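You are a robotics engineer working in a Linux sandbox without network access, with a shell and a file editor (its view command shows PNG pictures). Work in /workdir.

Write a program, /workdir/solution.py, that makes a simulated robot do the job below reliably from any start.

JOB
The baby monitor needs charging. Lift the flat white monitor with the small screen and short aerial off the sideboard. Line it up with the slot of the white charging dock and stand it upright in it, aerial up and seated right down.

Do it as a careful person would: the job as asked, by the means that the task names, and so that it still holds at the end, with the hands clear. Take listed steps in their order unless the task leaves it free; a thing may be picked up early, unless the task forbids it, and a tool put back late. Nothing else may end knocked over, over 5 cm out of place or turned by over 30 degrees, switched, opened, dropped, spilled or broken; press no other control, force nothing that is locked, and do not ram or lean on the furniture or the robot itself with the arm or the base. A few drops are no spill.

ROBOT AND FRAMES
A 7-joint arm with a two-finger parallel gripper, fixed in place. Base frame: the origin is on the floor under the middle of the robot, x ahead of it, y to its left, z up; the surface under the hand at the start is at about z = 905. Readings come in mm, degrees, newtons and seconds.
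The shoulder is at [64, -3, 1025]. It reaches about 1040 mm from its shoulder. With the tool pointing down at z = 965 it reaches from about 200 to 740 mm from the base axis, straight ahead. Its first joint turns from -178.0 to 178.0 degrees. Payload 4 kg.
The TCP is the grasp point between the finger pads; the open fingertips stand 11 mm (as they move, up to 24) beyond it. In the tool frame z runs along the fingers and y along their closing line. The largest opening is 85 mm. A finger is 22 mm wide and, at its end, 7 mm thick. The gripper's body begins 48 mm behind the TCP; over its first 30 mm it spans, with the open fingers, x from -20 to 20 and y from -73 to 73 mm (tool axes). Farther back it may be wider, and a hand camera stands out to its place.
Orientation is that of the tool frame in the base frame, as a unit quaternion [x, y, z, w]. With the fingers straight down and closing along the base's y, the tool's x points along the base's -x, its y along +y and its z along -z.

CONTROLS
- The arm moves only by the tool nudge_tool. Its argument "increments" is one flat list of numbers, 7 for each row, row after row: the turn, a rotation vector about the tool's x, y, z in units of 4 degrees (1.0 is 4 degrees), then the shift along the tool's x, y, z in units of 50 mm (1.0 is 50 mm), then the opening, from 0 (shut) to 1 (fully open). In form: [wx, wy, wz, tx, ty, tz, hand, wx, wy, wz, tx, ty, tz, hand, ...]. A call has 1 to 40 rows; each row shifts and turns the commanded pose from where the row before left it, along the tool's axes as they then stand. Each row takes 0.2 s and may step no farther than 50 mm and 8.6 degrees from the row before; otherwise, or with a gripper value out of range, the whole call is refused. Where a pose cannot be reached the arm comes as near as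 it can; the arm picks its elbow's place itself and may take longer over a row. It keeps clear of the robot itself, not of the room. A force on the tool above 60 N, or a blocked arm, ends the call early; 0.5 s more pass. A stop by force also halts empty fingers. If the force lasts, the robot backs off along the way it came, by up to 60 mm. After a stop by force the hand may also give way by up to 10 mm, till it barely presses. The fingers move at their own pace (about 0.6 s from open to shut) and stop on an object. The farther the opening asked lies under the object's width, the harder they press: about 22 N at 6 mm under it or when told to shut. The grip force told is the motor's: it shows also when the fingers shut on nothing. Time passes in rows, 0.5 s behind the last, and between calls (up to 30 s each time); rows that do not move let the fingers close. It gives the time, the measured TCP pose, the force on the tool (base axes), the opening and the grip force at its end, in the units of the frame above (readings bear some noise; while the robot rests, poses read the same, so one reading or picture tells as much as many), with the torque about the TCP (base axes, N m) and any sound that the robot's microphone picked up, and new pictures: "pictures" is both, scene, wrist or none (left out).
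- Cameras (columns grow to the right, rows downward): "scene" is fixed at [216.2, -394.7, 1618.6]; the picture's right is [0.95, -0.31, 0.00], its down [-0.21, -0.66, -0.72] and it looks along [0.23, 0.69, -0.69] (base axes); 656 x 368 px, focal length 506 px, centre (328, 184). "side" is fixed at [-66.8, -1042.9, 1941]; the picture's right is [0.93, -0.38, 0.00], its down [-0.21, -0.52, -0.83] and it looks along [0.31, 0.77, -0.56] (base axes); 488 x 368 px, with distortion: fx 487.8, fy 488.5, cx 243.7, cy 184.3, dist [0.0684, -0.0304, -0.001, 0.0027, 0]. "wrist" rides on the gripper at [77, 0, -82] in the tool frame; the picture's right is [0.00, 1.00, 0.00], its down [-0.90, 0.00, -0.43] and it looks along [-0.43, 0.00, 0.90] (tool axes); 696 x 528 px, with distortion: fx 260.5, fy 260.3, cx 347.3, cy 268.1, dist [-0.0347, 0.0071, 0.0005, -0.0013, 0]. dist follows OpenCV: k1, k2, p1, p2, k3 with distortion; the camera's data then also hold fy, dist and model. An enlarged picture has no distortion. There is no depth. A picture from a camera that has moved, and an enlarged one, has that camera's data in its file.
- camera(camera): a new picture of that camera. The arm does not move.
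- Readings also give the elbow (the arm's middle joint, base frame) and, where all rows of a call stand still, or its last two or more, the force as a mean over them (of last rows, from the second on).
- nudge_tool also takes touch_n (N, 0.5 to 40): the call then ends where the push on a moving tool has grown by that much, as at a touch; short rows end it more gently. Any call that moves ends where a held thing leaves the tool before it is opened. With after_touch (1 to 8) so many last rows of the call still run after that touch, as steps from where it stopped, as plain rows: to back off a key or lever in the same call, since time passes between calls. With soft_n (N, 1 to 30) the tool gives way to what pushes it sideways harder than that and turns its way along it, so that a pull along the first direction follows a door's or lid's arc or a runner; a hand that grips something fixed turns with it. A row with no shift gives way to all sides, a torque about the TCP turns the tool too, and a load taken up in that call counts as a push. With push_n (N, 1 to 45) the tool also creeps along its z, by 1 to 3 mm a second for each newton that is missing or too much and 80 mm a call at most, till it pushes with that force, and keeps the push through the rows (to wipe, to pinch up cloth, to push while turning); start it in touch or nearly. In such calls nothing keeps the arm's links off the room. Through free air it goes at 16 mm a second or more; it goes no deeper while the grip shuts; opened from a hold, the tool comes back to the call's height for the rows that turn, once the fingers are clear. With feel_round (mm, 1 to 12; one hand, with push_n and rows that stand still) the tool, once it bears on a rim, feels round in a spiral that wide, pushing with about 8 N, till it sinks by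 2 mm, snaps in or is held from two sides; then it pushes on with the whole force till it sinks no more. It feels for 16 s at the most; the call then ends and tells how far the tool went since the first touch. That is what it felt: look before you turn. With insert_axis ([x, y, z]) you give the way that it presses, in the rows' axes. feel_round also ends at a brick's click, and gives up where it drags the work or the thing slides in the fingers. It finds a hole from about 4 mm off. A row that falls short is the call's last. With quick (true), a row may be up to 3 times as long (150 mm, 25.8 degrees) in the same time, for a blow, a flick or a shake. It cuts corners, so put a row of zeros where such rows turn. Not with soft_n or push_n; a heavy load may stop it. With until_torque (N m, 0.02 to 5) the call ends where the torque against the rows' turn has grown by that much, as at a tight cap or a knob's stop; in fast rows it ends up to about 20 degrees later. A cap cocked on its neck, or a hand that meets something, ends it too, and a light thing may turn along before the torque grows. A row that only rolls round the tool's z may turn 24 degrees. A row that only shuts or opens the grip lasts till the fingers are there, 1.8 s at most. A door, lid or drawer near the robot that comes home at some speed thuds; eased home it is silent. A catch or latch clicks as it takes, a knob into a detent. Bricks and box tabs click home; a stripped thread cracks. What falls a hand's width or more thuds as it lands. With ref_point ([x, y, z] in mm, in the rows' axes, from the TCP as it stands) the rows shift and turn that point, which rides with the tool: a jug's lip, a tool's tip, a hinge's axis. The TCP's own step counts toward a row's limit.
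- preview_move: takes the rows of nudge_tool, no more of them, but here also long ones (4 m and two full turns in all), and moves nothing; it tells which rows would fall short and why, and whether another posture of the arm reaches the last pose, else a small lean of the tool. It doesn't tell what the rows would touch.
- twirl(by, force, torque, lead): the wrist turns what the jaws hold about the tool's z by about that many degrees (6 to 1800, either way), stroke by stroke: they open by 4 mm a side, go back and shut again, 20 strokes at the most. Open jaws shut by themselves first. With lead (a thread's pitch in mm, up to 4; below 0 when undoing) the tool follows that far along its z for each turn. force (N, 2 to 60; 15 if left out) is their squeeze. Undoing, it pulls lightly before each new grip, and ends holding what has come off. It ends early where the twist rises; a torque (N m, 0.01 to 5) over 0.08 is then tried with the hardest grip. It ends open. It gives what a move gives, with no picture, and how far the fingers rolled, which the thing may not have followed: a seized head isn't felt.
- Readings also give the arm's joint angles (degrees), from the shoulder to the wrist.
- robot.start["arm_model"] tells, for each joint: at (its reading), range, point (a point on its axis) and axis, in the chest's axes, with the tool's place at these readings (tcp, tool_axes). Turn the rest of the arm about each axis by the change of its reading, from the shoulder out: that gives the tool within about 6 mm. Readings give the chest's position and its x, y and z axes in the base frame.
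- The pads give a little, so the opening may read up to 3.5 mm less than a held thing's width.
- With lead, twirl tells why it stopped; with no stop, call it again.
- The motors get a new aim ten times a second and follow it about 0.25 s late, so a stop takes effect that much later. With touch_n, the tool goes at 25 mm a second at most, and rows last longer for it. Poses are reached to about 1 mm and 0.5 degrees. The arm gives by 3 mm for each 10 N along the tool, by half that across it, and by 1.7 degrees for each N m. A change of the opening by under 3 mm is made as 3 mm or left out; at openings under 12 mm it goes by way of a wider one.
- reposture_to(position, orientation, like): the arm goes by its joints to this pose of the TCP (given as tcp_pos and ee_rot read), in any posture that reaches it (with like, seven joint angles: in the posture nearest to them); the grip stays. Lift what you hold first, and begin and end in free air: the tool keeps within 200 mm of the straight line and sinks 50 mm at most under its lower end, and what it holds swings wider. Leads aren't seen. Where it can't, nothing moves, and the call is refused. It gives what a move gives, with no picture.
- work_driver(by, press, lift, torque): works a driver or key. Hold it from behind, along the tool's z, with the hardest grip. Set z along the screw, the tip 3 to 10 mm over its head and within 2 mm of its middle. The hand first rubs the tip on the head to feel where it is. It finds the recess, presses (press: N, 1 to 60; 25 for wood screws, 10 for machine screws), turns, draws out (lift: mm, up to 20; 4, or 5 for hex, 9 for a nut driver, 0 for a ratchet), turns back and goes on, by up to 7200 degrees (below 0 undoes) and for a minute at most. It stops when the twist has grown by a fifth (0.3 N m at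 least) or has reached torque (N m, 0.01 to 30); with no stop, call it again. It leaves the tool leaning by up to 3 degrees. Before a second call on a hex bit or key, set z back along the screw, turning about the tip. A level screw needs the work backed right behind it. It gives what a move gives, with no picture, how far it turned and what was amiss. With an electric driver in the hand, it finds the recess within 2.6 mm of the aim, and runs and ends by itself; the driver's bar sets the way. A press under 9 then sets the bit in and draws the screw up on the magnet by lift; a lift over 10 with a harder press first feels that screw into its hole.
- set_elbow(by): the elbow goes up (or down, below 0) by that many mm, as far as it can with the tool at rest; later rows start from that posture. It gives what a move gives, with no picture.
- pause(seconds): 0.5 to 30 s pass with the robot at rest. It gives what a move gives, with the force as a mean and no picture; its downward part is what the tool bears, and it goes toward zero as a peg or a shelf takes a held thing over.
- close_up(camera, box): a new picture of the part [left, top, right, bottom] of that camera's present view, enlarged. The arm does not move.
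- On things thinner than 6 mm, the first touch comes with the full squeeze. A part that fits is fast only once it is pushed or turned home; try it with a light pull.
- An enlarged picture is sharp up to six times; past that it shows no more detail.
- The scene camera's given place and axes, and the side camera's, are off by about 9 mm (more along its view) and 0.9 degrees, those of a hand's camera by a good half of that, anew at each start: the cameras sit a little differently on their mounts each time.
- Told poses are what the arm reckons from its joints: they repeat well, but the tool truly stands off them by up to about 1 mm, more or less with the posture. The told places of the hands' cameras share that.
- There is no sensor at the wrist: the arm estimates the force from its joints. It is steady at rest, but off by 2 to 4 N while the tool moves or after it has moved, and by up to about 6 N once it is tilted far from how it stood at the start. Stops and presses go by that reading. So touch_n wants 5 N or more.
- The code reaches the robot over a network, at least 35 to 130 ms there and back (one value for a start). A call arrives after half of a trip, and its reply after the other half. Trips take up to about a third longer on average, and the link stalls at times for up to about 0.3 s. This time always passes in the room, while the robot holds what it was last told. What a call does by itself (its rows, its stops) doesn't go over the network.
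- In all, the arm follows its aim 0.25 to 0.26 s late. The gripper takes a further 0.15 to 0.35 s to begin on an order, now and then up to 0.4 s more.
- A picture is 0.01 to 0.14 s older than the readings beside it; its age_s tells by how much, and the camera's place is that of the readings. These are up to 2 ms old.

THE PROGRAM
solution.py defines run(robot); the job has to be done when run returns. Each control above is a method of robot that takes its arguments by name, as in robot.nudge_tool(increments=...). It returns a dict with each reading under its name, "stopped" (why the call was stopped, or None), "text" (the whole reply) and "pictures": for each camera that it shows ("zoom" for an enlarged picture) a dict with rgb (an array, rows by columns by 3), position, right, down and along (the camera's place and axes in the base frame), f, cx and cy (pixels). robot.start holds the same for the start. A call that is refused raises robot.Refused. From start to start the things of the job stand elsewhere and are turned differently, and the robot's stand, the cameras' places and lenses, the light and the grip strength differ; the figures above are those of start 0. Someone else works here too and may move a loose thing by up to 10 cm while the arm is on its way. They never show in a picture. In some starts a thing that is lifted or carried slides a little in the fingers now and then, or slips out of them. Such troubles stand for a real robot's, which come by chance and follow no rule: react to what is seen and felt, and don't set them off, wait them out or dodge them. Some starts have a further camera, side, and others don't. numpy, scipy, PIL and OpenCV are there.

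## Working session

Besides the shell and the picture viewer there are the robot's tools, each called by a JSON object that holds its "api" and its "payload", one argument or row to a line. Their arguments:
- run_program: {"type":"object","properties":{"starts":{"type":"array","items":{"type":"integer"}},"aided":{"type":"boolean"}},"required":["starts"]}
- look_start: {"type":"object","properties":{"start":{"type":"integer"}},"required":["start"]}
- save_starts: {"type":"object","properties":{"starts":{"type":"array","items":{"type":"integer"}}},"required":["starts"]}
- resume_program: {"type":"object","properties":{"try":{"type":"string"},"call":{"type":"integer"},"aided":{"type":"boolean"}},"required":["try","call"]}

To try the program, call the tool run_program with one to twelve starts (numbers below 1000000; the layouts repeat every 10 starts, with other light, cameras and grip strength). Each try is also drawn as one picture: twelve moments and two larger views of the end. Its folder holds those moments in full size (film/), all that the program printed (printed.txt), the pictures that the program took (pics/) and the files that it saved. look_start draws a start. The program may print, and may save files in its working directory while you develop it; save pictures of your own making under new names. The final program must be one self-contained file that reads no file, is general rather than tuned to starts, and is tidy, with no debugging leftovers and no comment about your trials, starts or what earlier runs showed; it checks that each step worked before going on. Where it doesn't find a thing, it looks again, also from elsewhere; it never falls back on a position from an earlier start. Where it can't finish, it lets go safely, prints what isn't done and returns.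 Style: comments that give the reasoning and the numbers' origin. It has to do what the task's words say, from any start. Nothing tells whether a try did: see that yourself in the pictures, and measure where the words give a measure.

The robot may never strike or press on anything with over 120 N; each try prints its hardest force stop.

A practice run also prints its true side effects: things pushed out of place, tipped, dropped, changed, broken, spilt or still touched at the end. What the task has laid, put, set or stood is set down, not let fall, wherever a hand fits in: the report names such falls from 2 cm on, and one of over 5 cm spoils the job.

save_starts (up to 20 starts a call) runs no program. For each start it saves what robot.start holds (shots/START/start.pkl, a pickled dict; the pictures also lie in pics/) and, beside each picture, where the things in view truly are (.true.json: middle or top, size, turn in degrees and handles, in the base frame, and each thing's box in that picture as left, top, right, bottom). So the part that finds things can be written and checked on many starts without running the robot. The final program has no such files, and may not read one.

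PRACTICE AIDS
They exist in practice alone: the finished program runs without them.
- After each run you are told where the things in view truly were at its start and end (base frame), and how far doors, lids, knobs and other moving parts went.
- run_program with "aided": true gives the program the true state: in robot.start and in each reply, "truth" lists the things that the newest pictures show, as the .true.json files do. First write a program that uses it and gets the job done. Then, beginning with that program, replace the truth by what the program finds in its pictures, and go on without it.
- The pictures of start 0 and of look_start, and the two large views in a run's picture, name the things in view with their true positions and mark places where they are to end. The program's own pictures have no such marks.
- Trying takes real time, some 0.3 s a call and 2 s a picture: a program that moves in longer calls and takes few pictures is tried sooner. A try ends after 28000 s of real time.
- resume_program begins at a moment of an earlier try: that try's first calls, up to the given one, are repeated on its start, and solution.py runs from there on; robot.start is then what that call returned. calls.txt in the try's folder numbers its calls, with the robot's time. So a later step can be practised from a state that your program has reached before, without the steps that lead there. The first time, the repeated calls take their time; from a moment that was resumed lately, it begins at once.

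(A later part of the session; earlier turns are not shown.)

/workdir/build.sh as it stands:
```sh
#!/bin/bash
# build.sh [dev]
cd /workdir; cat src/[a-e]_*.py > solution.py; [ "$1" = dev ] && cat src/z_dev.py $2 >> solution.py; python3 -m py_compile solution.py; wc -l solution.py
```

View /workdir/runs/021_start104/film.png

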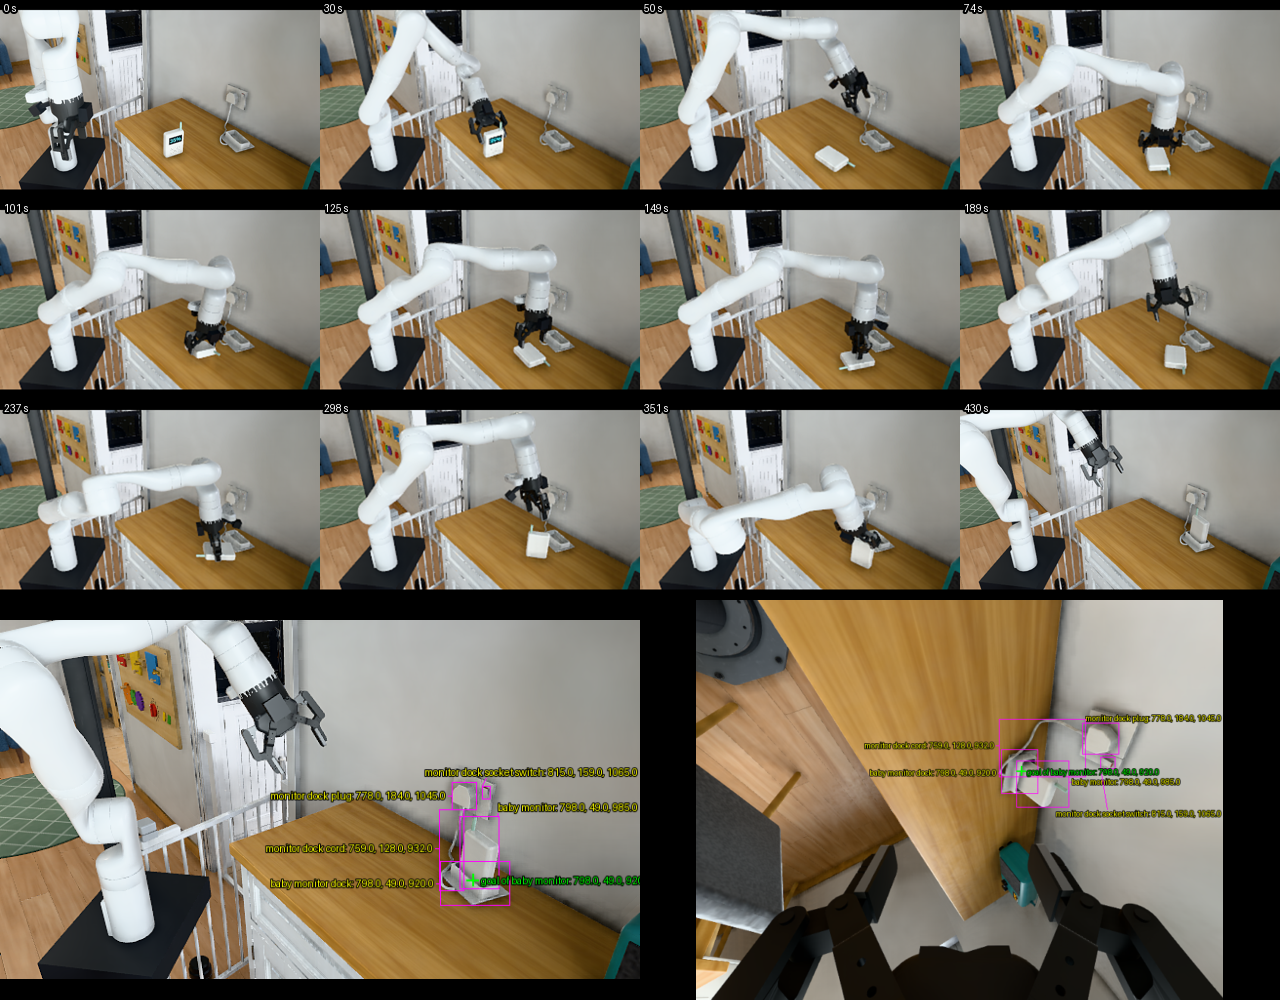

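```bash
cd /workdir && ls runs/021_start104 && cut -c1-200 runs/021_start104/calls.txt | head -150
```

```text
calls.txt
film
film.png
pics
printed.txt
solution.py
1 3.6 s nudge_tool
2 6.4 s reposture_to
3 6.5 s camera
4 8.4 s close_up
5 9.6 s close_up
6 12.8 s nudge_tool
7 13.0 s camera
8 13.1 s close_up
9 16.6 s nudge_tool
10 16.7 s camera
11 16.9 s close_up
12 24.1 s nudge_tool
13 24.2 s camera
14 26.3 s nudge_tool
15 26.4 s camera
16 27.3 s nudge_tool
17 30.3 s nudge_tool
18 30.4 s camera
19 32.6 s nudge_tool
20 34.1 s nudge_tool
21 34.3 s camera
22 37.8 s nudge_tool
23 39.2 s nudge_tool
24 41.4 s nudge_tool
25 44.0 s nudge_tool
26 44.2 s camera
27 47.7 s close_up
28 50.4 s nudge_tool
29 50.5 s camera
30 51.6 s close_up
31 54.2 s nudge_tool
32 54.3 s camera
33 55.3 s nudge_tool
34 55.5 s camera
35 56.4 s nudge_tool
36 59.5 s nudge_tool
37 59.7 s camera
38 62.4 s nudge_tool
39 63.9 s nudge_tool
40 64.0 s camera
41 66.0 s nudge_tool
42 66.1 s camera
43 69.2 s nudge_tool
44 69.3 s camera
45 72.5 s nudge_tool
46 74.4 s nudge_tool
47 76.6 s nudge_tool
48 78.5 s nudge_tool
49 78.6 s camera
50 81.7 s close_up
51 83.5 s nudge_tool
52 83.6 s camera
53 84.7 s close_up
54 87.2 s nudge_tool
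55 87.4 s camera
56 89.2 s nudge_tool
57 89.3 s camera
58 90.2 s nudge_tool
59 93.3 s nudge_tool
60 93.4 s camera
61 96.1 s nudge_tool
62 97.6 s nudge_tool
63 97.7 s camera
64 100.9 s nudge_tool
65 101.0 s camera
66 103.1 s nudge_tool
67 103.2 s camera
68 106.2 s nudge_tool
69 106.4 s camera
70 109.8 s nudge_tool
71 111.9 s nudge_tool
72 113.9 s nudge_tool
73 115.0 s nudge_tool
74 115.1 s camera
75 118.5 s close_up
76 120.2 s nudge_tool
77 120.3 s camera
78 121.4 s close_up
79 123.8 s nudge_tool
80 123.9 s camera
81 124.8 s nudge_tool
82 124.9 s camera
83 125.8 s nudge_tool
84 128.8 s nudge_tool
85 129.0 s camera
86 131.0 s nudge_tool
87 132.4 s nudge_tool
88 132.5 s camera
89 135.3 s nudge_tool
90 135.5 s camera
91 138.2 s nudge_tool
92 138.3 s camera
93 141.1 s nudge_tool
94 141.3 s camera
95 144.1 s nudge_tool
96 144.2 s camera
97 147.1 s nudge_tool
98 148.8 s nudge_tool
99 154.2 s nudge_tool
100 156.0 s nudge_tool
101 156.1 s camera
102 158.8 s close_up
103 160.3 s nudge_tool
104 160.5 s camera
105 161.5 s close_up
106 163.5 s nudge_tool
107 163.7 s camera
108 164.8 s nudge_tool
109 164.9 s camera
110 165.8 s nudge_tool
111 168.6 s nudge_tool
112 168.8 s camera
113 170.8 s nudge_tool
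114 172.2 s nudge_tool
115 172.3 s camera
116 175.2 s nudge_tool
117 175.4 s camera
118 178.2 s nudge_tool
119 178.3 s camera
120 181.5 s nudge_tool
121 184.1 s nudge_tool
122 186.0 s nudge_tool
123 186.1 s camera
124 188.8 s close_up
125 190.6 s nudge_tool
126 190.8 s camera
127 191.7 s close_up
128 194.0 s nudge_tool
129 194.1 s camera
130 195.0 s nudge_tool
131 195.2 s camera
132 196.0 s nudge_tool
133 198.9 s nudge_tool
134 199.0 s camera
135 201.0 s nudge_tool
136 202.6 s nudge_tool
137 204.5 s nudge_tool
138 206.7 s nudge_tool
139 208.6 s nudge_tool
140 208.7 s camera
141 211.6 s close_up
142 213.1 s nudge_tool
143 213.3 s camera
144 214.2 s close_up
145 216.3 s nudge_tool
146 216.5 s camera
147 217.5 s nudge_tool
148 217.7 s camera
149 218.5 s nudge_tool
150 221.5 s nudge_tool
```

```bash
cd /workdir && cp solution.py /workdir/solution_021.py && cat src/z_dev.py && cat dev/brief.py && ./build.sh dev
```

```text
# ---- development wrapper
import pickle, time, traceback, builtins
np.set_printoptions(precision=1, suppress=True, linewidth=200)
_out = open('out.txt', 'w'); _log = []; _T = {}
def dbg(*a): builtins.print(*a, file=_out, flush=True)
def print(*a): builtins.print(*a); dbg('PRINT', *a)
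def _pose(P):
    return f"{P[:3,3]-[0,0,TOP]} yaw {bearing(P[:3,0]):.1f} tilt {angle(P[:3,2],Z):.1f}"
class _Rec:
    def __init__(s, robot): s._r = robot; s.start = robot.start; s.Refused = robot.Refused; _log.append(dict(robot.start, tag='start')); s.n = 0
    def __getattr__(s, name):
        f = getattr(s._r, name)
        def call(**kw):
            r = f(**kw); s.n += 1
            tag = '/'.join(fr.name for fr in traceback.extract_stack()[:-1] if fr.name in vars(Job) and fr.name not in ('work', 'send', 'move', 'look', 'transfer'))
            _log.append(dict(r, tag=tag, mount=_job[0].mount, white=_job[0].white, places={k.name: v for k, v in _job[0].places.items()}))
            for t in r.get('truth', []):
                if t['name'] == 'baby monitor': _T['m'] = f"TRUE m {t['centre']} yaw {t['yaw']} tilt {t['tilt']} foot {t['foot_top_z'][0]-905}"
                if t['name'] == 'baby monitor dock' and 'centre' in t: _T['d'] = f"d {t['centre']} {t['yaw']}"
            if name in ('nudge_tool', 'reposture_to'):
                far = [k for k in r if k.startswith('out of reach')]
                dbg(f"{s.n:3d} {tag[-34:]:34s} t={r['time_s']} n={len(kw.get('increments', []))//7} p={np.array(r['tcp_pos'])-[0,0,TOP]} F={r['wrist_force']} w={r['grip_width']} q={np.round(r['joint angles']).astype(int)}", (r['stopped'] or '')[:60], 'FAR' if far else '', r.get('sound', ''))
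            else: dbg(f"{s.n:3d} {tag[-34:]:34s} {name}", *((_T.get('m', ''), _T.get('d', '')) if 'truth' in r else ()))
            return r
        return call
_job = []
def _trace(name):
    f = getattr(Job, name)
    def g(self, *a, **k):
        if not _job: _job.append(self)
        try: r = f(self, *a, **k)
        except Trouble:
            if name == 'check_hold': dbg('      hold', self.grip.pose[:3, 3], self.grip.pose[:3, 2], f'foot {lowest(self.places[MONITOR]):.1f} moved 99 merit {_m[0]}')
            if name == 'track': dbg('      track FAILED', a[0].name, _m[0])
            raise
        th = a[0] if a and isinstance(a[0], Thing) else a[1] if len(a) > 1 and isinstance(a[1], Thing) else DOCK if name == 'calibrate' else MONITOR
        if name == 'check_hold': dbg('      hold', self.grip.pose[:3, 3], self.grip.pose[:3, 2], f'foot {lowest(self.places[MONITOR]):.1f} moved {r:.1f} merit {_m[0]}')
        elif name == 'pick': dbg('      grip', a[0].width, a[0].pose[:3, 3], a[0].pose[:3, 2], a[0].pose[:3, 0])
        elif name == 'press_down': dbg(f'      foot {r:.1f}')
        elif name == 'seated': dbg('      seated', r, _pose(invert(self.places[DOCK]) @ self.places[MONITOR] @ shift(TOP * Z * 0) + shift(TOP * Z) - np.eye(4)))
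        elif name != '__init__' and th in self.places: dbg('     ', name, th.name, _pose(self.places[th]), 'NONE' if name == 'search' and r is None else '', _m[0], *((self.mount[:3, 3], turn_of(self.mount)) if name == 'calibrate' else ()))
        return r
    setattr(Job, name, g)
for _n in ('__init__', 'search', 'track', 'calibrate', 'check_hold', 'pick', 'press_down', 'seated'): _trace(_n)
_m = ['']; _merit = merit; _best = [0]
def merit(view, *a, **k):
    r = _merit(view, *a, **k)
    if _best[0] is not view: _best[:] = [view, -9]
    _best[1] = max(_best[1], r); _m[0] = f'{_best[1]:.2f}'
    return r
_cord = cord_in_slot
def cord_in_slot(*a): r = _cord(*a); dbg('      cord', r); return r
_run = run
def run(robot):
    try: _run(_Rec(robot))
    finally: pickle.dump(_log, open('log.pkl', 'wb'))
import sys,glob,re
for d in sorted(glob.glob(f'/workdir/runs/{sys.argv[1]}*')):
    print('==',d.split('/')[-1])
    try: L=open(d+'/out.txt').read().split('\n')
    except Exception as e: print(e); continue
    true=''
    for l in L:
        m=re.search(r'TRUE (.*)',l)
        if m: true=m.group(1).replace('.0','')
        if re.match(r'\s+(grip|foot|cord|seated)',l) or l.startswith('PRINT'): print(l[:150])
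        elif re.match(r'\s+hold',l):
            mv=float(re.search(r'moved (\S+)',l).group(1)); me=float(l.split()[-1])
            if mv>3 or me<.35: print(l,'|',true[:60])
        elif re.match(r'\s+(track|search|calibrate)',l):
            me=float(re.findall(r' (-?\d\.\d\d)',l)[-1])
            if me<.6 or 'NONE' in l: print(l,'|',true)
        elif ('stopped' in l and 'press_down' not in l) or 'FAR' in l: print(re.sub(r' +',' ',l)[:190])
1359 solution.py
```

{"api": "run_program", "payload": {
  "starts": [104],
  "aided": true
}}

```text
start 104: the program ran to its end; ended at 168 s after 105 calls; force stops 0; side effects: none; picture: runs/022_start104/film.png
truly, at the start (base frame, mm): baby monitor middle [547.0, -58.0, 972.0], turned 34.0 degrees; baby monitor dock top [798.0, 49.0, 917.0], turned 120.0 degrees
truly, at the end (base frame, mm): baby monitor middle [798.0, 50.0, 984.0], turned 120.0 degrees; baby monitor dock top [798.0, 49.0, 917.0], turned 120.0 degrees; monitor dock plug middle [778.0, 184.0, 1045.0], turned -45.0 degrees; monitor dock socket switch middle [815.0, 159.0, 1065.0], turned to 20.0 degrees (shut 0.0, open 20.0); monitor dock cord middle [759.0, 128.0, 932.0]; baby monitor dock middle [798.0, 49.0, 920.0], turned 120.0 degrees
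truly, parts that move: monitor dock socket switch turns from 0 (shut) to 20 (open) degrees: 20 at the start, 20 to 20 on the way, 20 at the end; sideboard drawer slides from 0 (shut) to 260 (open) mm: 0 at the start, 0 to 0 on the way, 0 at the end; radio volume knob turns from 0 (shut) to 270 (open) degrees: 0 at the start, 0 to 0 on the way, 0 at the end
The monitor has slid in the fingers; allowing for it.
As it is now held, the monitor cannot be brought to its place.
The monitor has slid in the fingers; allowing for it.
As it is now held, the monitor cannot be brought to its place.
The monitor has slid too far in the fingers.
The monitor stands in its dock, seated right down.
```

```bash
cd /workdir && cut -c1-230 runs/022_start104/out.txt | sed -n 1,200p
```

```text
  1 survey/overviews/go_up_to/retreat  t=3.7 n=2 p=[ 311.6 -324.6  280. ] F=[1.5, -0.6, -1.4] w=85.2 q=[ -44   14   12   65   -3  101 -125]   
  2 survey/overviews/go_up_to          t=6.6 n=0 p=[449.5   3.  319.8] F=[0.6, 0.0, -0.6] w=85.2 q=[ -10   -1  -10   78    0   86 -140]   
  3 survey/overviews                   camera TRUE m [547.0, -58.0, 972.0] yaw 34.0 tilt 0 foot 0.0 
  4 survey/search/enlarge              close_up TRUE m [547.0, -58.0, 972.0] yaw 34.0 tilt 0 foot 0.0 
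      search monitor [553.7 -50.1  -3.5] yaw 34.8 tilt 0.0  1.00
  5 survey/search/enlarge              close_up TRUE m [547.0, -58.0, 972.0] yaw 34.0 tilt 0 foot 0.0 
      search dock [808.7  61.3  -6.4] yaw 120.7 tilt 0.0  0.92
  6 calibrate/view_closely/travel      t=13.4 n=9 p=[725.5  65.3 185.6] F=[1.2, -0.7, 0.1] w=85.2 q=[   0   29  -10   68    8   54 -160]   
  7 calibrate/view_closely             camera TRUE m [547.0, -58.0, 972.0] yaw 34.0 tilt 0 foot 0.0 d [798.0, 49.0, 920.0] 120.0
  8 calibrate/enlarge                  close_up TRUE m [547.0, -58.0, 972.0] yaw 34.0 tilt 0 foot 0.0 d [798.0, 49.0, 920.0] 120.0
  9 calibrate/view_closely/travel      t=18.0 n=13 p=[690.3  66.3 194.1] F=[0.8, -0.2, -0.2] w=85.2 q=[-11  26 -29  74  21  53 -81]   
 10 calibrate/view_closely             camera TRUE m [547.0, -58.0, 972.0] yaw 34.0 tilt 0 foot 0.0 d [798.0, 49.0, 920.0] 120.0
 11 calibrate/enlarge                  close_up TRUE m [547.0, -58.0, 972.0] yaw 34.0 tilt 0 foot 0.0 d [798.0, 49.0, 920.0] 120.0
      calibrate dock [798.3  49.7   0. ] yaw 120.1 tilt 0.0  0.95 [ 0.6 -4.5 -9. ] [ 0.2 -0.7  0.1]
      cord None
 12 travel                             t=25.6 n=29 p=[457.4  63.9 194.6] F=[1.8, 0.6, 0.1] w=85.2 q=[  4  18 -52 104  59  91  56]   
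 13 pick/track                         camera TRUE m [547.0, -58.0, 972.0] yaw 34.0 tilt 0 foot 0.0 d [798.0, 49.0, 920.0] 120.0
      track monitor [547.5 -58.4   0. ] yaw 35.3 tilt 0.0  0.89
 14 pick                               t=27.8 n=7 p=[516.  -15.9 111.1] F=[-0.5, 0.8, 1.1] w=85.2 q=[ -5  25 -46 112  72  78  50]   
 15 pick/track                         camera TRUE m [547.0, -58.0, 972.0] yaw 34.0 tilt 0 foot 0.0 d [798.0, 49.0, 920.0] 120.0
      track monitor [549.2 -57.8   0. ] yaw 35.2 tilt 0.0  0.83
 16 pick                               t=28.9 n=1 p=[521.3 -18.1 107.8] F=[-0.3, 2.1, -0.2] w=85.2 q=[ -5  26 -46 112  72  77  50]   
 17 pick                               t=31.9 n=12 p=[546.4 -52.5  72. ] F=[0.6, -0.1, 1.5] w=85.2 q=[ -8  30 -42 113  78  72  48]   
 18 pick/track                         camera TRUE m [547.0, -58.0, 972.0] yaw 34.0 tilt 0 foot 0.0 d [798.0, 49.0, 920.0] 120.0
      track monitor [550.7 -59.5   0. ] yaw 35.3 tilt 0.0  0.51
 19 pick/set_fingers                   t=34.2 n=2 p=[546.1 -52.3  72.8] F=[0.6, -0.3, 4.2] w=76.0 q=[ -8  30 -42 113  78  72  48]   
      grip 76 [ 0.  6. 72.] [-0.  -0.8 -0.6] [ 0.   0.6 -0.8]
 20 carry/move_held                    t=35.7 n=4 p=[547.5 -55.1 106.9] F=[1.1, 0.2, -2.1] w=76.0 q=[-11  26 -45 111  75  73  55]   
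 21 carry/check_hold                   camera TRUE m [551.0, -60.0, 1006.0] yaw 36.0 tilt 0 foot 34.0 d [798.0, 49.0, 920.0] 120.0
      hold [-0.9  6.9 73.7] [-0.  -0.8 -0.6] foot 32.8 moved 3.0 merit 0.64
 22 carry/move_held                    t=38.8 n=6 p=[583.6 -56.9 107.8] F=[-2.1, 1.6, -2.3] w=76.0 q=[-22  22 -46 118  90  52  62]   
 23 carry/check_hold                   camera TRUE m [588.0, -60.0, 1005.0] yaw 55.0 tilt 2 foot 32.0 d [798.0, 49.0, 920.0] 120.0
      hold [-1.4  2.3 78.7] [-0.  -0.7 -0.7] foot 29.2 moved 13.6 merit 0.68
PRINT The monitor has slid in the fingers; allowing for it.
PRINT As it is now held, the monitor cannot be brought to its place.
 24 put_down/move_held                 t=41.5 n=2 p=[586.2 -58.9 108. ] F=[0.0, 0.1, -2.8] w=76.0 q=[-26  22 -48 112  76  50  78]   
 25 put_down/press_down/move_held      t=44.8 n=17 p=[586.5 -58.3  77.2] F=[-0.3, 1.7, -0.9] w=76.0 q=[-24  25 -45 115  82  48  71] stopped in row 14: the force on the tool changed by as much   
      foot -1.6
 26 put_down/let_go/set_fingers        t=46.2 n=2 p=[586.5 -58.3  77.2] F=[0.1, 1.3, -1.1] w=85.2 q=[-24  25 -45 115  82  48  71]   
 27 put_down/let_go                    t=48.9 n=10 p=[505.4  -2.9 180. ] F=[1.0, 0.9, 0.1] w=85.2 q=[-28   5 -54 113  54  53  90]   
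 28 seated/locate/view_closely/travel  t=51.1 n=7 p=[607.4 -69.6 179.9] F=[1.5, 1.0, 0.2] w=85.2 q=[-28  43 -55  50  34 100 139]   
 29 seated/locate/view_closely         camera TRUE m [585.0, -58.0, 972.0] yaw 56.0 tilt 0 foot 0.0 d [798.0, 49.0, 920.0] 120.0
 30 seated/locate/search/enlarge       close_up TRUE m [585.0, -58.0, 972.0] yaw 56.0 tilt 0 foot 0.0 d [798.0, 49.0, 920.0] 120.0
      search monitor [584.1 -56.3   0. ] yaw 55.9 tilt 0.0  1.00
      seated False [ 15.7 238.5   0. ] yaw -64.2 tilt 0.0
 31 locate/view_closely/travel         t=56.9 n=5 p=[716.8  32.  186.8] F=[0.4, -0.3, -0.1] w=85.2 q=[-25  37 -56  69  42  61 122]   
 32 locate/view_closely                camera TRUE m [585.0, -58.0, 972.0] yaw 56.0 tilt 0 foot 0.0 d [798.0, 49.0, 920.0] 120.0
 33 locate/search/enlarge              close_up TRUE m [585.0, -58.0, 972.0] yaw 56.0 tilt 0 foot 0.0 d [798.0, 49.0, 920.0] 120.0
      search dock [797.9  49.7   0. ] yaw 119.8 tilt 0.0  0.94
      cord None
 34 travel                             t=61.4 n=8 p=[457.8  30.6 193.8] F=[-0.2, -0.4, -0.1] w=85.2 q=[-18  -2 -54 119  57  57  79]   
 35 pick/track                         camera TRUE m [585.0, -58.0, 972.0] yaw 56.0 tilt 0 foot 0.0 d [798.0, 49.0, 920.0] 120.0
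      track monitor [584.3 -57.7   0. ] yaw 56.6 tilt 0.0  0.81
 36 pick                               t=63.8 n=7 p=[540.5 -29.  111.4] F=[0.0, 1.1, -1.2] w=85.2 q=[-20  17 -48 123  84  52  61]   
 37 pick/track                         camera TRUE m [585.0, -58.0, 972.0] yaw 56.0 tilt 0 foot 0.0 d [798.0, 49.0, 920.0] 120.0
      track monitor [586.2 -56.4   0. ] yaw 51.6 tilt 0.0  0.88
 38 pick                               t=64.8 n=1 p=[548.5 -27.  107.3] F=[-0.1, -0.6, -0.9] w=85.2 q=[-16  21 -47 120  82  59  59]   
 39 pick                               t=67.7 n=11 p=[580.8 -52.6  72.1] F=[-0.5, 0.7, 0.5] w=85.2 q=[-16  27 -43 119  91  58  54]   
 40 pick/track                         camera TRUE m [585.0, -58.0, 972.0] yaw 56.0 tilt 0 foot 0.0 d [798.0, 49.0, 920.0] 120.0
      track monitor [586.2 -56.4   0. ] yaw 51.6 tilt 0.0  0.39
 41 pick/set_fingers                   t=69.8 n=2 p=[580.8 -52.8  72.6] F=[-1.2, 1.3, 0.4] w=77.5 q=[-17  28 -44 119  91  58  55]   
      grip 76 [ 0.  6. 72.] [-0.  -0.8 -0.6] [ 0.   0.6 -0.8]
 42 carry/move_held                    t=71.2 n=4 p=[582.3 -52.7 107. ] F=[0.2, 0.6, -4.4] w=77.5 q=[-20  23 -46 116  85  56  63]   
 43 carry/check_hold                   camera TRUE m [588.0, -57.0, 1007.0] yaw 56.0 tilt 1 foot 34.0 d [798.0, 49.0, 920.0] 120.0
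      hold [-1.2  3.5 75.7] [ 0.  -0.7 -0.7] foot 31.4 moved 9.3 merit 0.60
PRINT The monitor has slid in the fingers; allowing for it.
PRINT As it is now held, the monitor cannot be brought to its place.
 44 put_down/move_held                 t=73.6 n=2 p=[584.3 -54.2 106.6] F=[0.7, -0.2, -1.6] w=77.5 q=[-23  23 -48 111  77  54  73]   
 45 put_down/press_down/move_held      t=77.0 n=17 p=[583.8 -53.6  74. ] F=[-0.3, -0.4, 1.1] w=77.5 q=[-20  26 -45 114  83  54  66] stopped in row 14: the force on the tool changed by as much   
      foot -1.9
 46 put_down/let_go/set_fingers        t=78.4 n=2 p=[583.7 -53.7  74.1] F=[0.6, -0.9, -0.2] w=85.2 q=[-21  26 -45 114  82  53  66]   
 47 put_down/let_go                    t=81.2 n=11 p=[500.3  11.8 182.1] F=[1.5, 0.0, -0.4] w=85.2 q=[-21   7 -54 111  57  61  82]   
 48 seated/locate/view_closely/travel  t=83.5 n=7 p=[604.1 -65.8 179.8] F=[-0.1, -0.1, -0.1] w=85.2 q=[-28  43 -56  51  35 100 137]   
 49 seated/locate/view_closely         camera TRUE m [584.0, -54.0, 972.0] yaw 55.0 tilt 0 foot 0.0 d [798.0, 49.0, 920.0] 120.0
 50 seated/locate/search/enlarge       close_up TRUE m [584.0, -54.0, 972.0] yaw 55.0 tilt 0 foot 0.0 d [798.0, 49.0, 920.0] 120.0
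      search monitor [583.2 -53.4   0. ] yaw 55.6 tilt 0.0  1.00
      seated False [ 17.3 237.5   0. ] yaw -64.2 tilt 0.0
 51 locate/view_closely/travel         t=88.8 n=5 p=[715.8  33.9 187.1] F=[0.7, -1.0, 0.2] w=85.2 q=[-26  37 -56  69  42  61 121]   
 52 locate/view_closely                camera TRUE m [584.0, -54.0, 972.0] yaw 55.0 tilt 0 foot 0.0 d [798.0, 49.0, 920.0] 120.0
 53 locate/search/enlarge              close_up TRUE m [584.0, -54.0, 972.0] yaw 55.0 tilt 0 foot 0.0 d [798.0, 49.0, 920.0] 120.0
      search dock [798.   49.3   0. ] yaw 119.8 tilt 0.0  0.94
      cord None
 54 travel                             t=98.0 n=33 p=[525.8 -15.7 175.1] F=[1.9, 2.1, 0.4] w=85.2 q=[  7   5  -8 106  35  51 -68]   
 55 pick/track                         camera TRUE m [584.0, -54.0, 972.0] yaw 55.0 tilt 0 foot 0.0 d [798.0, 49.0, 920.0] 120.0
      track monitor [583.7 -55.3   0. ] yaw 57.4 tilt 0.0  0.75
 56 pick                               t=99.7 n=4 p=[553.3 -35.4 125.7] F=[0.1, 0.1, -0.5] w=85.2 q=[  5  10  -5 109  39  40 -69]   
 57 pick/track                         camera TRUE m [584.0, -54.0, 972.0] yaw 55.0 tilt 0 foot 0.0 d [798.0, 49.0, 920.0] 120.0
      track monitor [584.  -55.9   0. ] yaw 55.8 tilt 0.0  0.83
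 58 pick                               t=100.8 n=1 p=[558.6 -38.3 120.9] F=[-0.6, 1.0, 0.8] w=85.2 q=[  6  12  -5 108  40  40 -71]   
 59 pick                               t=103.8 n=12 p=[583.7 -55.6  74.2] F=[0.4, 0.7, -0.2] w=85.2 q=[  3  18  -4 109  46  34 -76]   
 60 pick/track                         camera TRUE m [584.0, -54.0, 972.0] yaw 55.0 tilt 0 foot 0.0 d [798.0, 49.0, 920.0] 120.0
      track monitor [583.9 -56.    0. ] yaw 56.4 tilt 0.0  0.97
 61 pick/set_fingers                   t=105.9 n=2 p=[583.8 -55.2  75.3] F=[-0.4, 0.5, 2.7] w=76.3 q=[  3  18  -4 109  46  34 -76]   
      grip 76 [ 0.  0. 75.] [ 0.  -0.6 -0.8] [-0.  -0.8  0.6]
 62 carry/move_held                    t=107.3 n=4 p=[584.3 -56.2 109.5] F=[0.1, 0.1, -3.1] w=76.3 q=[  1  15  -7 106  40  38 -68]   
 63 carry/check_hold                   camera TRUE m [584.0, -56.0, 1007.0] yaw 56.0 tilt 0 foot 34.0 d [798.0, 49.0, 920.0] 120.0
      hold [ 1.   0.7 75.2] [-0.  -0.6 -0.8] foot 34.3 moved 1.4 merit 0.64
 64 carry/move_held                    t=110.3 n=6 p=[628.1 -54.7 109.8] F=[0.8, 0.1, -1.0] w=76.3 q=[-14  18 -16 103  29  28 -37]   
 65 carry/check_hold                   camera TRUE m [628.0, -55.0, 1007.0] yaw 74.0 tilt 1 foot 34.0 d [798.0, 49.0, 920.0] 120.0
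      hold [ 1.6  0.9 75.1] [-0.  -0.6 -0.8] foot 34.5 moved 0.7 merit 0.82
 66 carry/move_held                    t=113.2 n=6 p=[671.9 -58.5 110.9] F=[-1.4, 1.1, 2.4] w=76.0 q=[-33  27 -35  93  18  31  -3]   
 67 carry/check_hold                   camera TRUE m [662.0, -60.0, 973.0] yaw 94.0 tilt 0 foot 0.0 d [798.0, 49.0, 920.0] 120.0
      hold [  1.7  -9.1 111. ] [-0.  -0.6 -0.8] foot -0.2 moved 99 merit 0.86
PRINT The monitor has slid too far in the fingers.
 68 put_down/let_go/set_fingers        t=115.6 n=2 p=[671.9 -58.6 109.7] F=[1.5, -0.7, -0.4] w=85.2 q=[-33  27 -34  94  18  30  -3]   
 69 put_down/let_go                    t=117.4 n=6 p=[626.7 -61.9 175.2] F=[0.5, -0.5, -1.1] w=85.2 q=[-42  18 -41  94  10  38   4]   
 70 seated/locate/view_closely/travel  t=118.7 n=3 p=[609.7 -58.1 174.8] F=[2.0, -0.9, 0.7] w=85.2 q=[-27  26 -34  73  17  70  -6]   
 71 seated/locate/view_closely         camera TRUE m [662.0, -60.0, 972.0] yaw 94.0 tilt 0 foot 0.0 d [798.0, 49.0, 920.0] 120.0
 72 seated/locate/search/enlarge       close_up TRUE m [662.0, -60.0, 972.0] yaw 94.0 tilt 0 foot 0.0 d [798.0, 49.0, 920.0] 120.0
      search monitor [662.7 -60.2   0. ] yaw 94.8 tilt 0.0  1.00
      seated False [-27.8 171.9   0. ] yaw -25.1 tilt 0.0
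 73 locate/view_closely/travel         t=123.8 n=5 p=[733.4  47.3 173.5] F=[-0.5, -1.1, -0.3] w=85.2 q=[ -6  45 -31  39  24  85 -13]   
 74 locate/view_closely                camera TRUE m [662.0, -60.0, 972.0] yaw 94.0 tilt 0 foot 0.0 d [798.0, 49.0, 920.0] 120.0
 75 locate/search/enlarge              close_up TRUE m [662.0, -60.0, 972.0] yaw 94.0 tilt 0 foot 0.0 d [798.0, 49.0, 920.0] 120.0
      search dock [797.9  49.9   0. ] yaw 120.1 tilt 0.0  0.95
      cord None
 76 travel                             t=127.4 n=6 p=[592.6 -66.  175.2] F=[2.2, 0.5, -0.1] w=85.2 q=[-49  14 -45 100   5  36   9]   
 77 pick/track                         camera TRUE m [662.0, -60.0, 972.0] yaw 94.0 tilt 0 foot 0.0 d [798.0, 49.0, 920.0] 120.0
      track monitor [662.7 -60.2   0. ] yaw 94.8 tilt 0.0  0.91
 78 pick                               t=129.2 n=4 p=[626.8 -63.2 125.8] F=[-1.7, -0.2, 0.5] w=85.2 q=[-42  22 -42  99  15  30   1]   
 79 pick/track                         camera TRUE m [662.0, -60.0, 972.0] yaw 94.0 tilt 0 foot 0.0 d [798.0, 49.0, 920.0] 120.0
      track monitor [662.7 -60.2   0. ] yaw 94.8 tilt 0.0  1.00
 80 pick                               t=130.2 n=1 p=[631.4 -62.1 120.3] F=[-0.5, -0.7, 0.0] w=85.2 q=[-41  22 -41 100  16  29   0]   
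 81 pick                               t=133.2 n=12 p=[663.3 -61.   74.5] F=[1.0, 0.7, 2.0] w=85.2 q=[-33  28 -34  99  21  23  -4]   
 82 pick/track                         camera TRUE m [662.0, -60.0, 972.0] yaw 94.0 tilt 0 foot 0.0 d [798.0, 49.0, 920.0] 120.0
      track monitor [663.  -60.9   0. ] yaw 95.0 tilt 0.0  0.98
 83 pick/set_fingers                   t=135.3 n=2 p=[663.7 -60.7  75.5] F=[0.9, 0.3, 4.2] w=76.3 q=[-33  28 -34  99  21  23  -4]   
      grip 76 [ 0.  0. 75.] [ 0.  -0.6 -0.8] [-0.  -0.8  0.6]
 84 carry/move_held                    t=136.8 n=4 p=[662.4 -60.8 109.4] F=[1.8, 0.3, -2.8] w=76.3 q=[-36  26 -37  96  18  29  -2]   
 85 carry/check_hold                   camera TRUE m [661.0, -61.0, 1007.0] yaw 94.0 tilt 0 foot 34.0 d [798.0, 49.0, 920.0] 120.0
      hold [ 1.2 -0.6 75.9] [ 0.  -0.6 -0.8] foot 33.5 moved 1.8 merit 0.87
 86 carry/move_held                    t=139.8 n=6 p=[715.1 -60.2 110.8] F=[0.0, -0.9, -1.5] w=76.3 q=[-42  40 -49  80  17  40  22]   
 87 carry/check_hold                   camera TRUE m [714.0, -62.0, 1008.0] yaw 113.0 tilt 0 foot 35.0 d [798.0, 49.0, 920.0] 120.0
      hold [ 1.8 -1.  75.1] [-0.  -0.6 -0.8] foot 35.6 moved 1.2 merit 0.90
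 88 carry/move_held                    t=142.1 n=2 p=[733.5 -60.5 110.3] F=[-0.6, -0.4, -2.2] w=76.3 q=[-41  45 -52  72  17  46  30]   
 89 carry/check_hold                   camera TRUE m [732.0, -63.0, 1007.0] yaw 119.0 tilt 0 foot 34.0 d [798.0, 49.0, 920.0] 120.0
      hold [ 2.4 -1.5 75.6] [-0.  -0.6 -0.8] foot 34.6 moved 0.9 merit 0.87
 90 insert/move_held                   t=145.8 n=6 p=[754.4 -23.6 126.3] F=[1.9, -0.2, -1.5] w=76.3 q=[-35  45 -50  68  18  49  26]   
 91 insert/check_hold                  camera TRUE m [753.0, -25.0, 1023.0] yaw 119.0 tilt 0 foot 51.0 d [798.0, 49.0, 920.0] 120.0
      hold [ 1.7 -0.3 75.3] [-0.  -0.6 -0.8] foot 51.0 moved 1.3 merit 0.89
 92 insert/move_held                   t=147.7 n=5 p=[775.6  13.5 125.7] F=[0.4, -1.4, -1.7] w=76.3 q=[-29  46 -47  64  19  49  23]   
 93 insert/check_hold                  camera TRUE m [774.0, 12.0, 1023.0] yaw 119.0 tilt 0 foot 50.0 d [798.0, 49.0, 920.0] 120.0
      hold [ 1.7 -1.3 75.3] [-0.  -0.6 -0.8] foot 50.4 moved 0.9 merit 0.84
 94 insert/move_held                   t=149.6 n=5 p=[798.   51.5 125.2] F=[0.5, 0.1, -1.3] w=76.0 q=[-22  48 -44  59  20  50  20]   
 95 insert/check_hold                  camera TRUE m [796.0, 50.0, 1022.0] yaw 119.0 tilt 0 foot 49.0 d [798.0, 49.0, 920.0] 120.0
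      hold [ 1.4 -0.5 75.5] [-0.  -0.6 -0.8] foot 49.6 moved 0.8 merit 0.81
 96 insert/track                       camera TRUE m [796.0, 50.0, 1022.0] yaw 119.0 tilt 0 foot 49.0 d [798.0, 49.0, 920.0] 120.0
      track dock [798.8  50.4   0. ] yaw 120.3 tilt 0.0  0.87
 97 insert/move_held                   t=151.2 n=3 p=[798.1  52.5 112.9] F=[0.7, -0.3, -1.1] w=76.0 q=[-23  48 -45  60  20  49  20]   
 98 insert/press_down/move_held        t=154.4 n=12 p=[799.3  50.8  87.6] F=[2.0, 0.7, 1.1] w=76.0 q=[-23  49 -43  62  20  46  20] stopped in row 12: the force on the tool changed by as much   
      foot 12.0
 99 let_go/set_fingers                 t=155.9 n=2 p=[799.   51.9  87.7] F=[1.3, -0.5, 0.0] w=85.2 q=[-23  49 -43  63  20  46  20]   
100 let_go                             t=158.9 n=8 p=[746.3  20.3 173.8] F=[1.2, 0.9, -1.8] w=85.2 q=[-30  40 -48  65  15  53  23]   
101 seated/locate/view_closely/travel  t=161.6 n=10 p=[725.1  25.  193.7] F=[-0.2, -0.8, -1.3] w=85.2 q=[-24  36 -52  66  38  61  65]   
102 seated/locate/view_closely         camera TRUE m [798.0, 50.0, 984.0] yaw 120.0 tilt 0 foot 12.0 d [798.0, 49.0, 920.0] 120.0
103 seated/locate/search/enlarge       close_up TRUE m [798.0, 50.0, 984.0] yaw 120.0 tilt 0 foot 12.0 d [798.0, 49.0, 920.0] 120.0
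      search monitor [797.9  50.5  12. ] yaw 119.7 tilt 0.0  1.00
104 seated/track                       camera TRUE m [798.0, 50.0, 984.0] yaw 120.0 tilt 0 foot 12.0 d [798.0, 49.0, 920.0] 120.0
      track dock [796.6  49.8   0. ] yaw 119.7 tilt 0.0  0.81
      seated True [-0.  -1.4 12. ] yaw 0.0 tilt 0.0
105 retreat                            t=167.7 n=8 p=[449.5  16.5 282.2] F=[0.4, 1.1, 0.1] w=85.2 q=[-43 -13 -32  97 -15  65 103]   
PRINT The monitor stands in its dock, seated right down.
```

```bash
cd /workdir && ls runs/021_start104/pics | grep -v json | tr '\n' ' ' ; sed -n 150,283p runs/021_start104/calls.txt | tr '\n' ';'
```

```text
000_scene.png 000_side.png 000_wrist.png 004_wrist.png 005_zoom.png 006_zoom.png 009_wrist.png 010_zoom.png 012_wrist.png 013_zoom.png 016_wrist.png 018_wrist.png 022_wrist.png 025_wrist.png 032_wrist.png 033_zoom.png 036_wrist.png 037_zoom.png 039_wrist.png 041_wrist.png 045_wrist.png 049_wrist.png 051_wrist.png 054_wrist.png 060_wrist.png 061_zoom.png 064_wrist.png 065_zoom.png 068_wrist.png 070_wrist.png 074_wrist.png 077_wrist.png 080_wrist.png 082_wrist.png 085_wrist.png 091_wrist.png 092_zoom.png 095_wrist.png 096_zoom.png 098_wrist.png 101_wrist.png 104_wrist.png 108_wrist.png 110_wrist.png 112_wrist.png 115_wrist.png 117_wrist.png 123_wrist.png 124_zoom.png 127_wrist.png 128_zoom.png 130_wrist.png 132_wrist.png 136_wrist.png 139_wrist.png 141_wrist.png 144_wrist.png 148_wrist.png 149_zoom.png 152_wrist.png 153_zoom.png 155_wrist.png 157_wrist.png 161_wrist.png 167_wrist.png 168_zoom.png 171_wrist.png 172_zoom.png 174_wrist.png 176_wrist.png 179_wrist.png 183_wrist.png 185_wrist.png 187_wrist.png 189_wrist.png 192_wrist.png 194_wrist.png 199_wrist.png 200_zoom.png 203_wrist.png 204_zoom.png 206_wrist.png 208_wrist.png 211_wrist.png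 215_wrist.png 217_wrist.png 219_wrist.png 221_wrist.png 223_wrist.png 226_wrist.png 233_wrist.png 234_zoom.png 237_wrist.png 238_zoom.png 241_wrist.png 244_wrist.png 247_wrist.png 250_wrist.png 252_wrist.png 254_wrist.png 261_wrist.png 262_zoom.png 264_wrist.png 265_zoom.png 267_wrist.png 270_wrist.png 273_wrist.png 276_wrist.png 278_wrist.png 280_wrist.png 287_wrist.png 288_zoom.png 290_wrist.png 291_zoom.png 294_wrist.png 296_wrist.png 300_wrist.png 303_wrist.png 305_wrist.png 307_wrist.png 309_wrist.png 311_wrist.png 312_wrist.png 320_wrist.png 321_zoom.png 322_wrist.png 150 221.5 s nudge_tool;151 221.7 s camera;152 223.7 s nudge_tool;153 225.1 s nudge_tool;154 225.5 s camera;155 228.4 s nudge_tool;156 228.5 s camera;157 231.3 s nudge_tool;158 231.4 s camera;159 234.3 s nudge_tool;160 234.4 s camera;161 237.3 s nudge_tool;162 237.4 s camera;163 240.3 s nudge_tool;164 240.4 s camera;165 242.8 s nudge_tool;166 244.7 s nudge_tool;167 247.3 s nudge_tool;168 248.9 s nudge_tool;169 249.0 s camera;170 251.7 s close_up;171 253.8 s nudge_tool;172 253.9 s camera;173 254.9 s close_up;174 256.9 s nudge_tool;175 257.1 s camera;176 258.3 s nudge_tool;177 258.4 s camera;178 259.3 s nudge_tool;179 262.4 s nudge_tool;180 262.5 s camera;181 264.5 s nudge_tool;182 265.9 s nudge_tool;183 266.0 s camera;184 268.9 s nudge_tool;185 269.0 s camera;186 272.0 s nudge_tool;187 272.1 s camera;188 275.0 s nudge_tool;189 275.1 s camera;190 278.0 s nudge_tool;191 278.1 s camera;192 281.0 s nudge_tool;193 281.2 s camera;194 284.8 s nudge_tool;195 288.3 s nudge_tool;196 289.6 s nudge_tool;197 291.1 s nudge_tool;198 292.0 s nudge_tool;199 295.1 s nudge_tool;200 295.2 s camera;201 298.2 s close_up;202 300.1 s nudge_tool;203 300.2 s camera;204 301.2 s close_up;205 310.1 s nudge_tool;206 311.3 s nudge_tool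;207 311.4 s camera;208 314.5 s nudge_tool;209 314.6 s camera;210 315.6 s nudge_tool;211 318.6 s nudge_tool;212 318.7 s camera;213 320.8 s nudge_tool;214 322.3 s nudge_tool;215 322.4 s camera;216 325.3 s nudge_tool;217 325.4 s camera;218 327.5 s nudge_tool;219 327.6 s camera;220 329.5 s nudge_tool;221 330.8 s nudge_tool;222 332.5 s nudge_tool;223 335.7 s nudge_tool;224 337.9 s nudge_tool;225 338.1 s camera;226 341.0 s close_up;227 342.6 s nudge_tool;228 342.8 s camera;229 343.8 s close_up;230 349.1 s nudge_tool;231 349.2 s camera;232 350.5 s nudge_tool;233 350.6 s camera;234 351.5 s nudge_tool;235 354.6 s nudge_tool;236 354.7 s camera;237 356.7 s nudge_tool;238 358.1 s nudge_tool;239 358.3 s camera;240 361.1 s nudge_tool;241 361.3 s camera;242 363.7 s nudge_tool;243 363.9 s camera;244 365.7 s nudge_tool;245 367.0 s nudge_tool;246 368.5 s nudge_tool;247 370.3 s nudge_tool;248 371.8 s nudge_tool;249 371.9 s camera;250 374.8 s close_up;251 376.3 s nudge_tool;252 376.5 s camera;253 377.5 s close_up;254 386.2 s nudge_tool;255 387.4 s nudge_tool;256 387.6 s camera;257 388.9 s nudge_tool;258 389.0 s camera;259 389.9 s nudge_tool;260 392.9 s nudge_tool;261 393.0 s camera;262 395.0 s nudge_tool;263 396.5 s nudge_tool;264 396.6 s camera;265 398.7 s nudge_tool;266 398.8 s camera;267 401.7 s nudge_tool;268 401.8 s camera;269 403.6 s nudge_tool;270 403.7 s camera;271 405.5 s nudge_tool;272 405.6 s camera;273 405.9 s camera;274 407.1 s nudge_tool;275 410.4 s nudge_tool;276 411.9 s nudge_tool;277 414.1 s nudge_tool;278 422.9 s nudge_tool;279 423.9 s nudge_tool;280 424.1 s camera;281 427.0 s close_up;282 427.2 s camera;283 429.5 s nudge_tool;
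```

```bash
cd /workdir && python3 - <<'EOF'
from PIL import Image, ImageDraw
d='runs/021_start104/pics/'
ids='022 025 032 045 049 051 054 060 074 077 080 082 085 091 104 108 110 112 115 117 136 139 141 144 161 167 179 183 185 187 189 192 194 199 211 215'.split()
W,H=320,243
im=Image.new('RGB',(W*6,H*6))
for i,k in enumerate(ids):
    p=Image.open(d+k+'_wrist.png').resize((W,H)); ImageDraw.Draw(p).text((4,4),k,fill='red'); im.paste(p,(i%6*W,i//6*H))
im.save('/tmp/m104.png')
EOF
```

```text
(no output)
```

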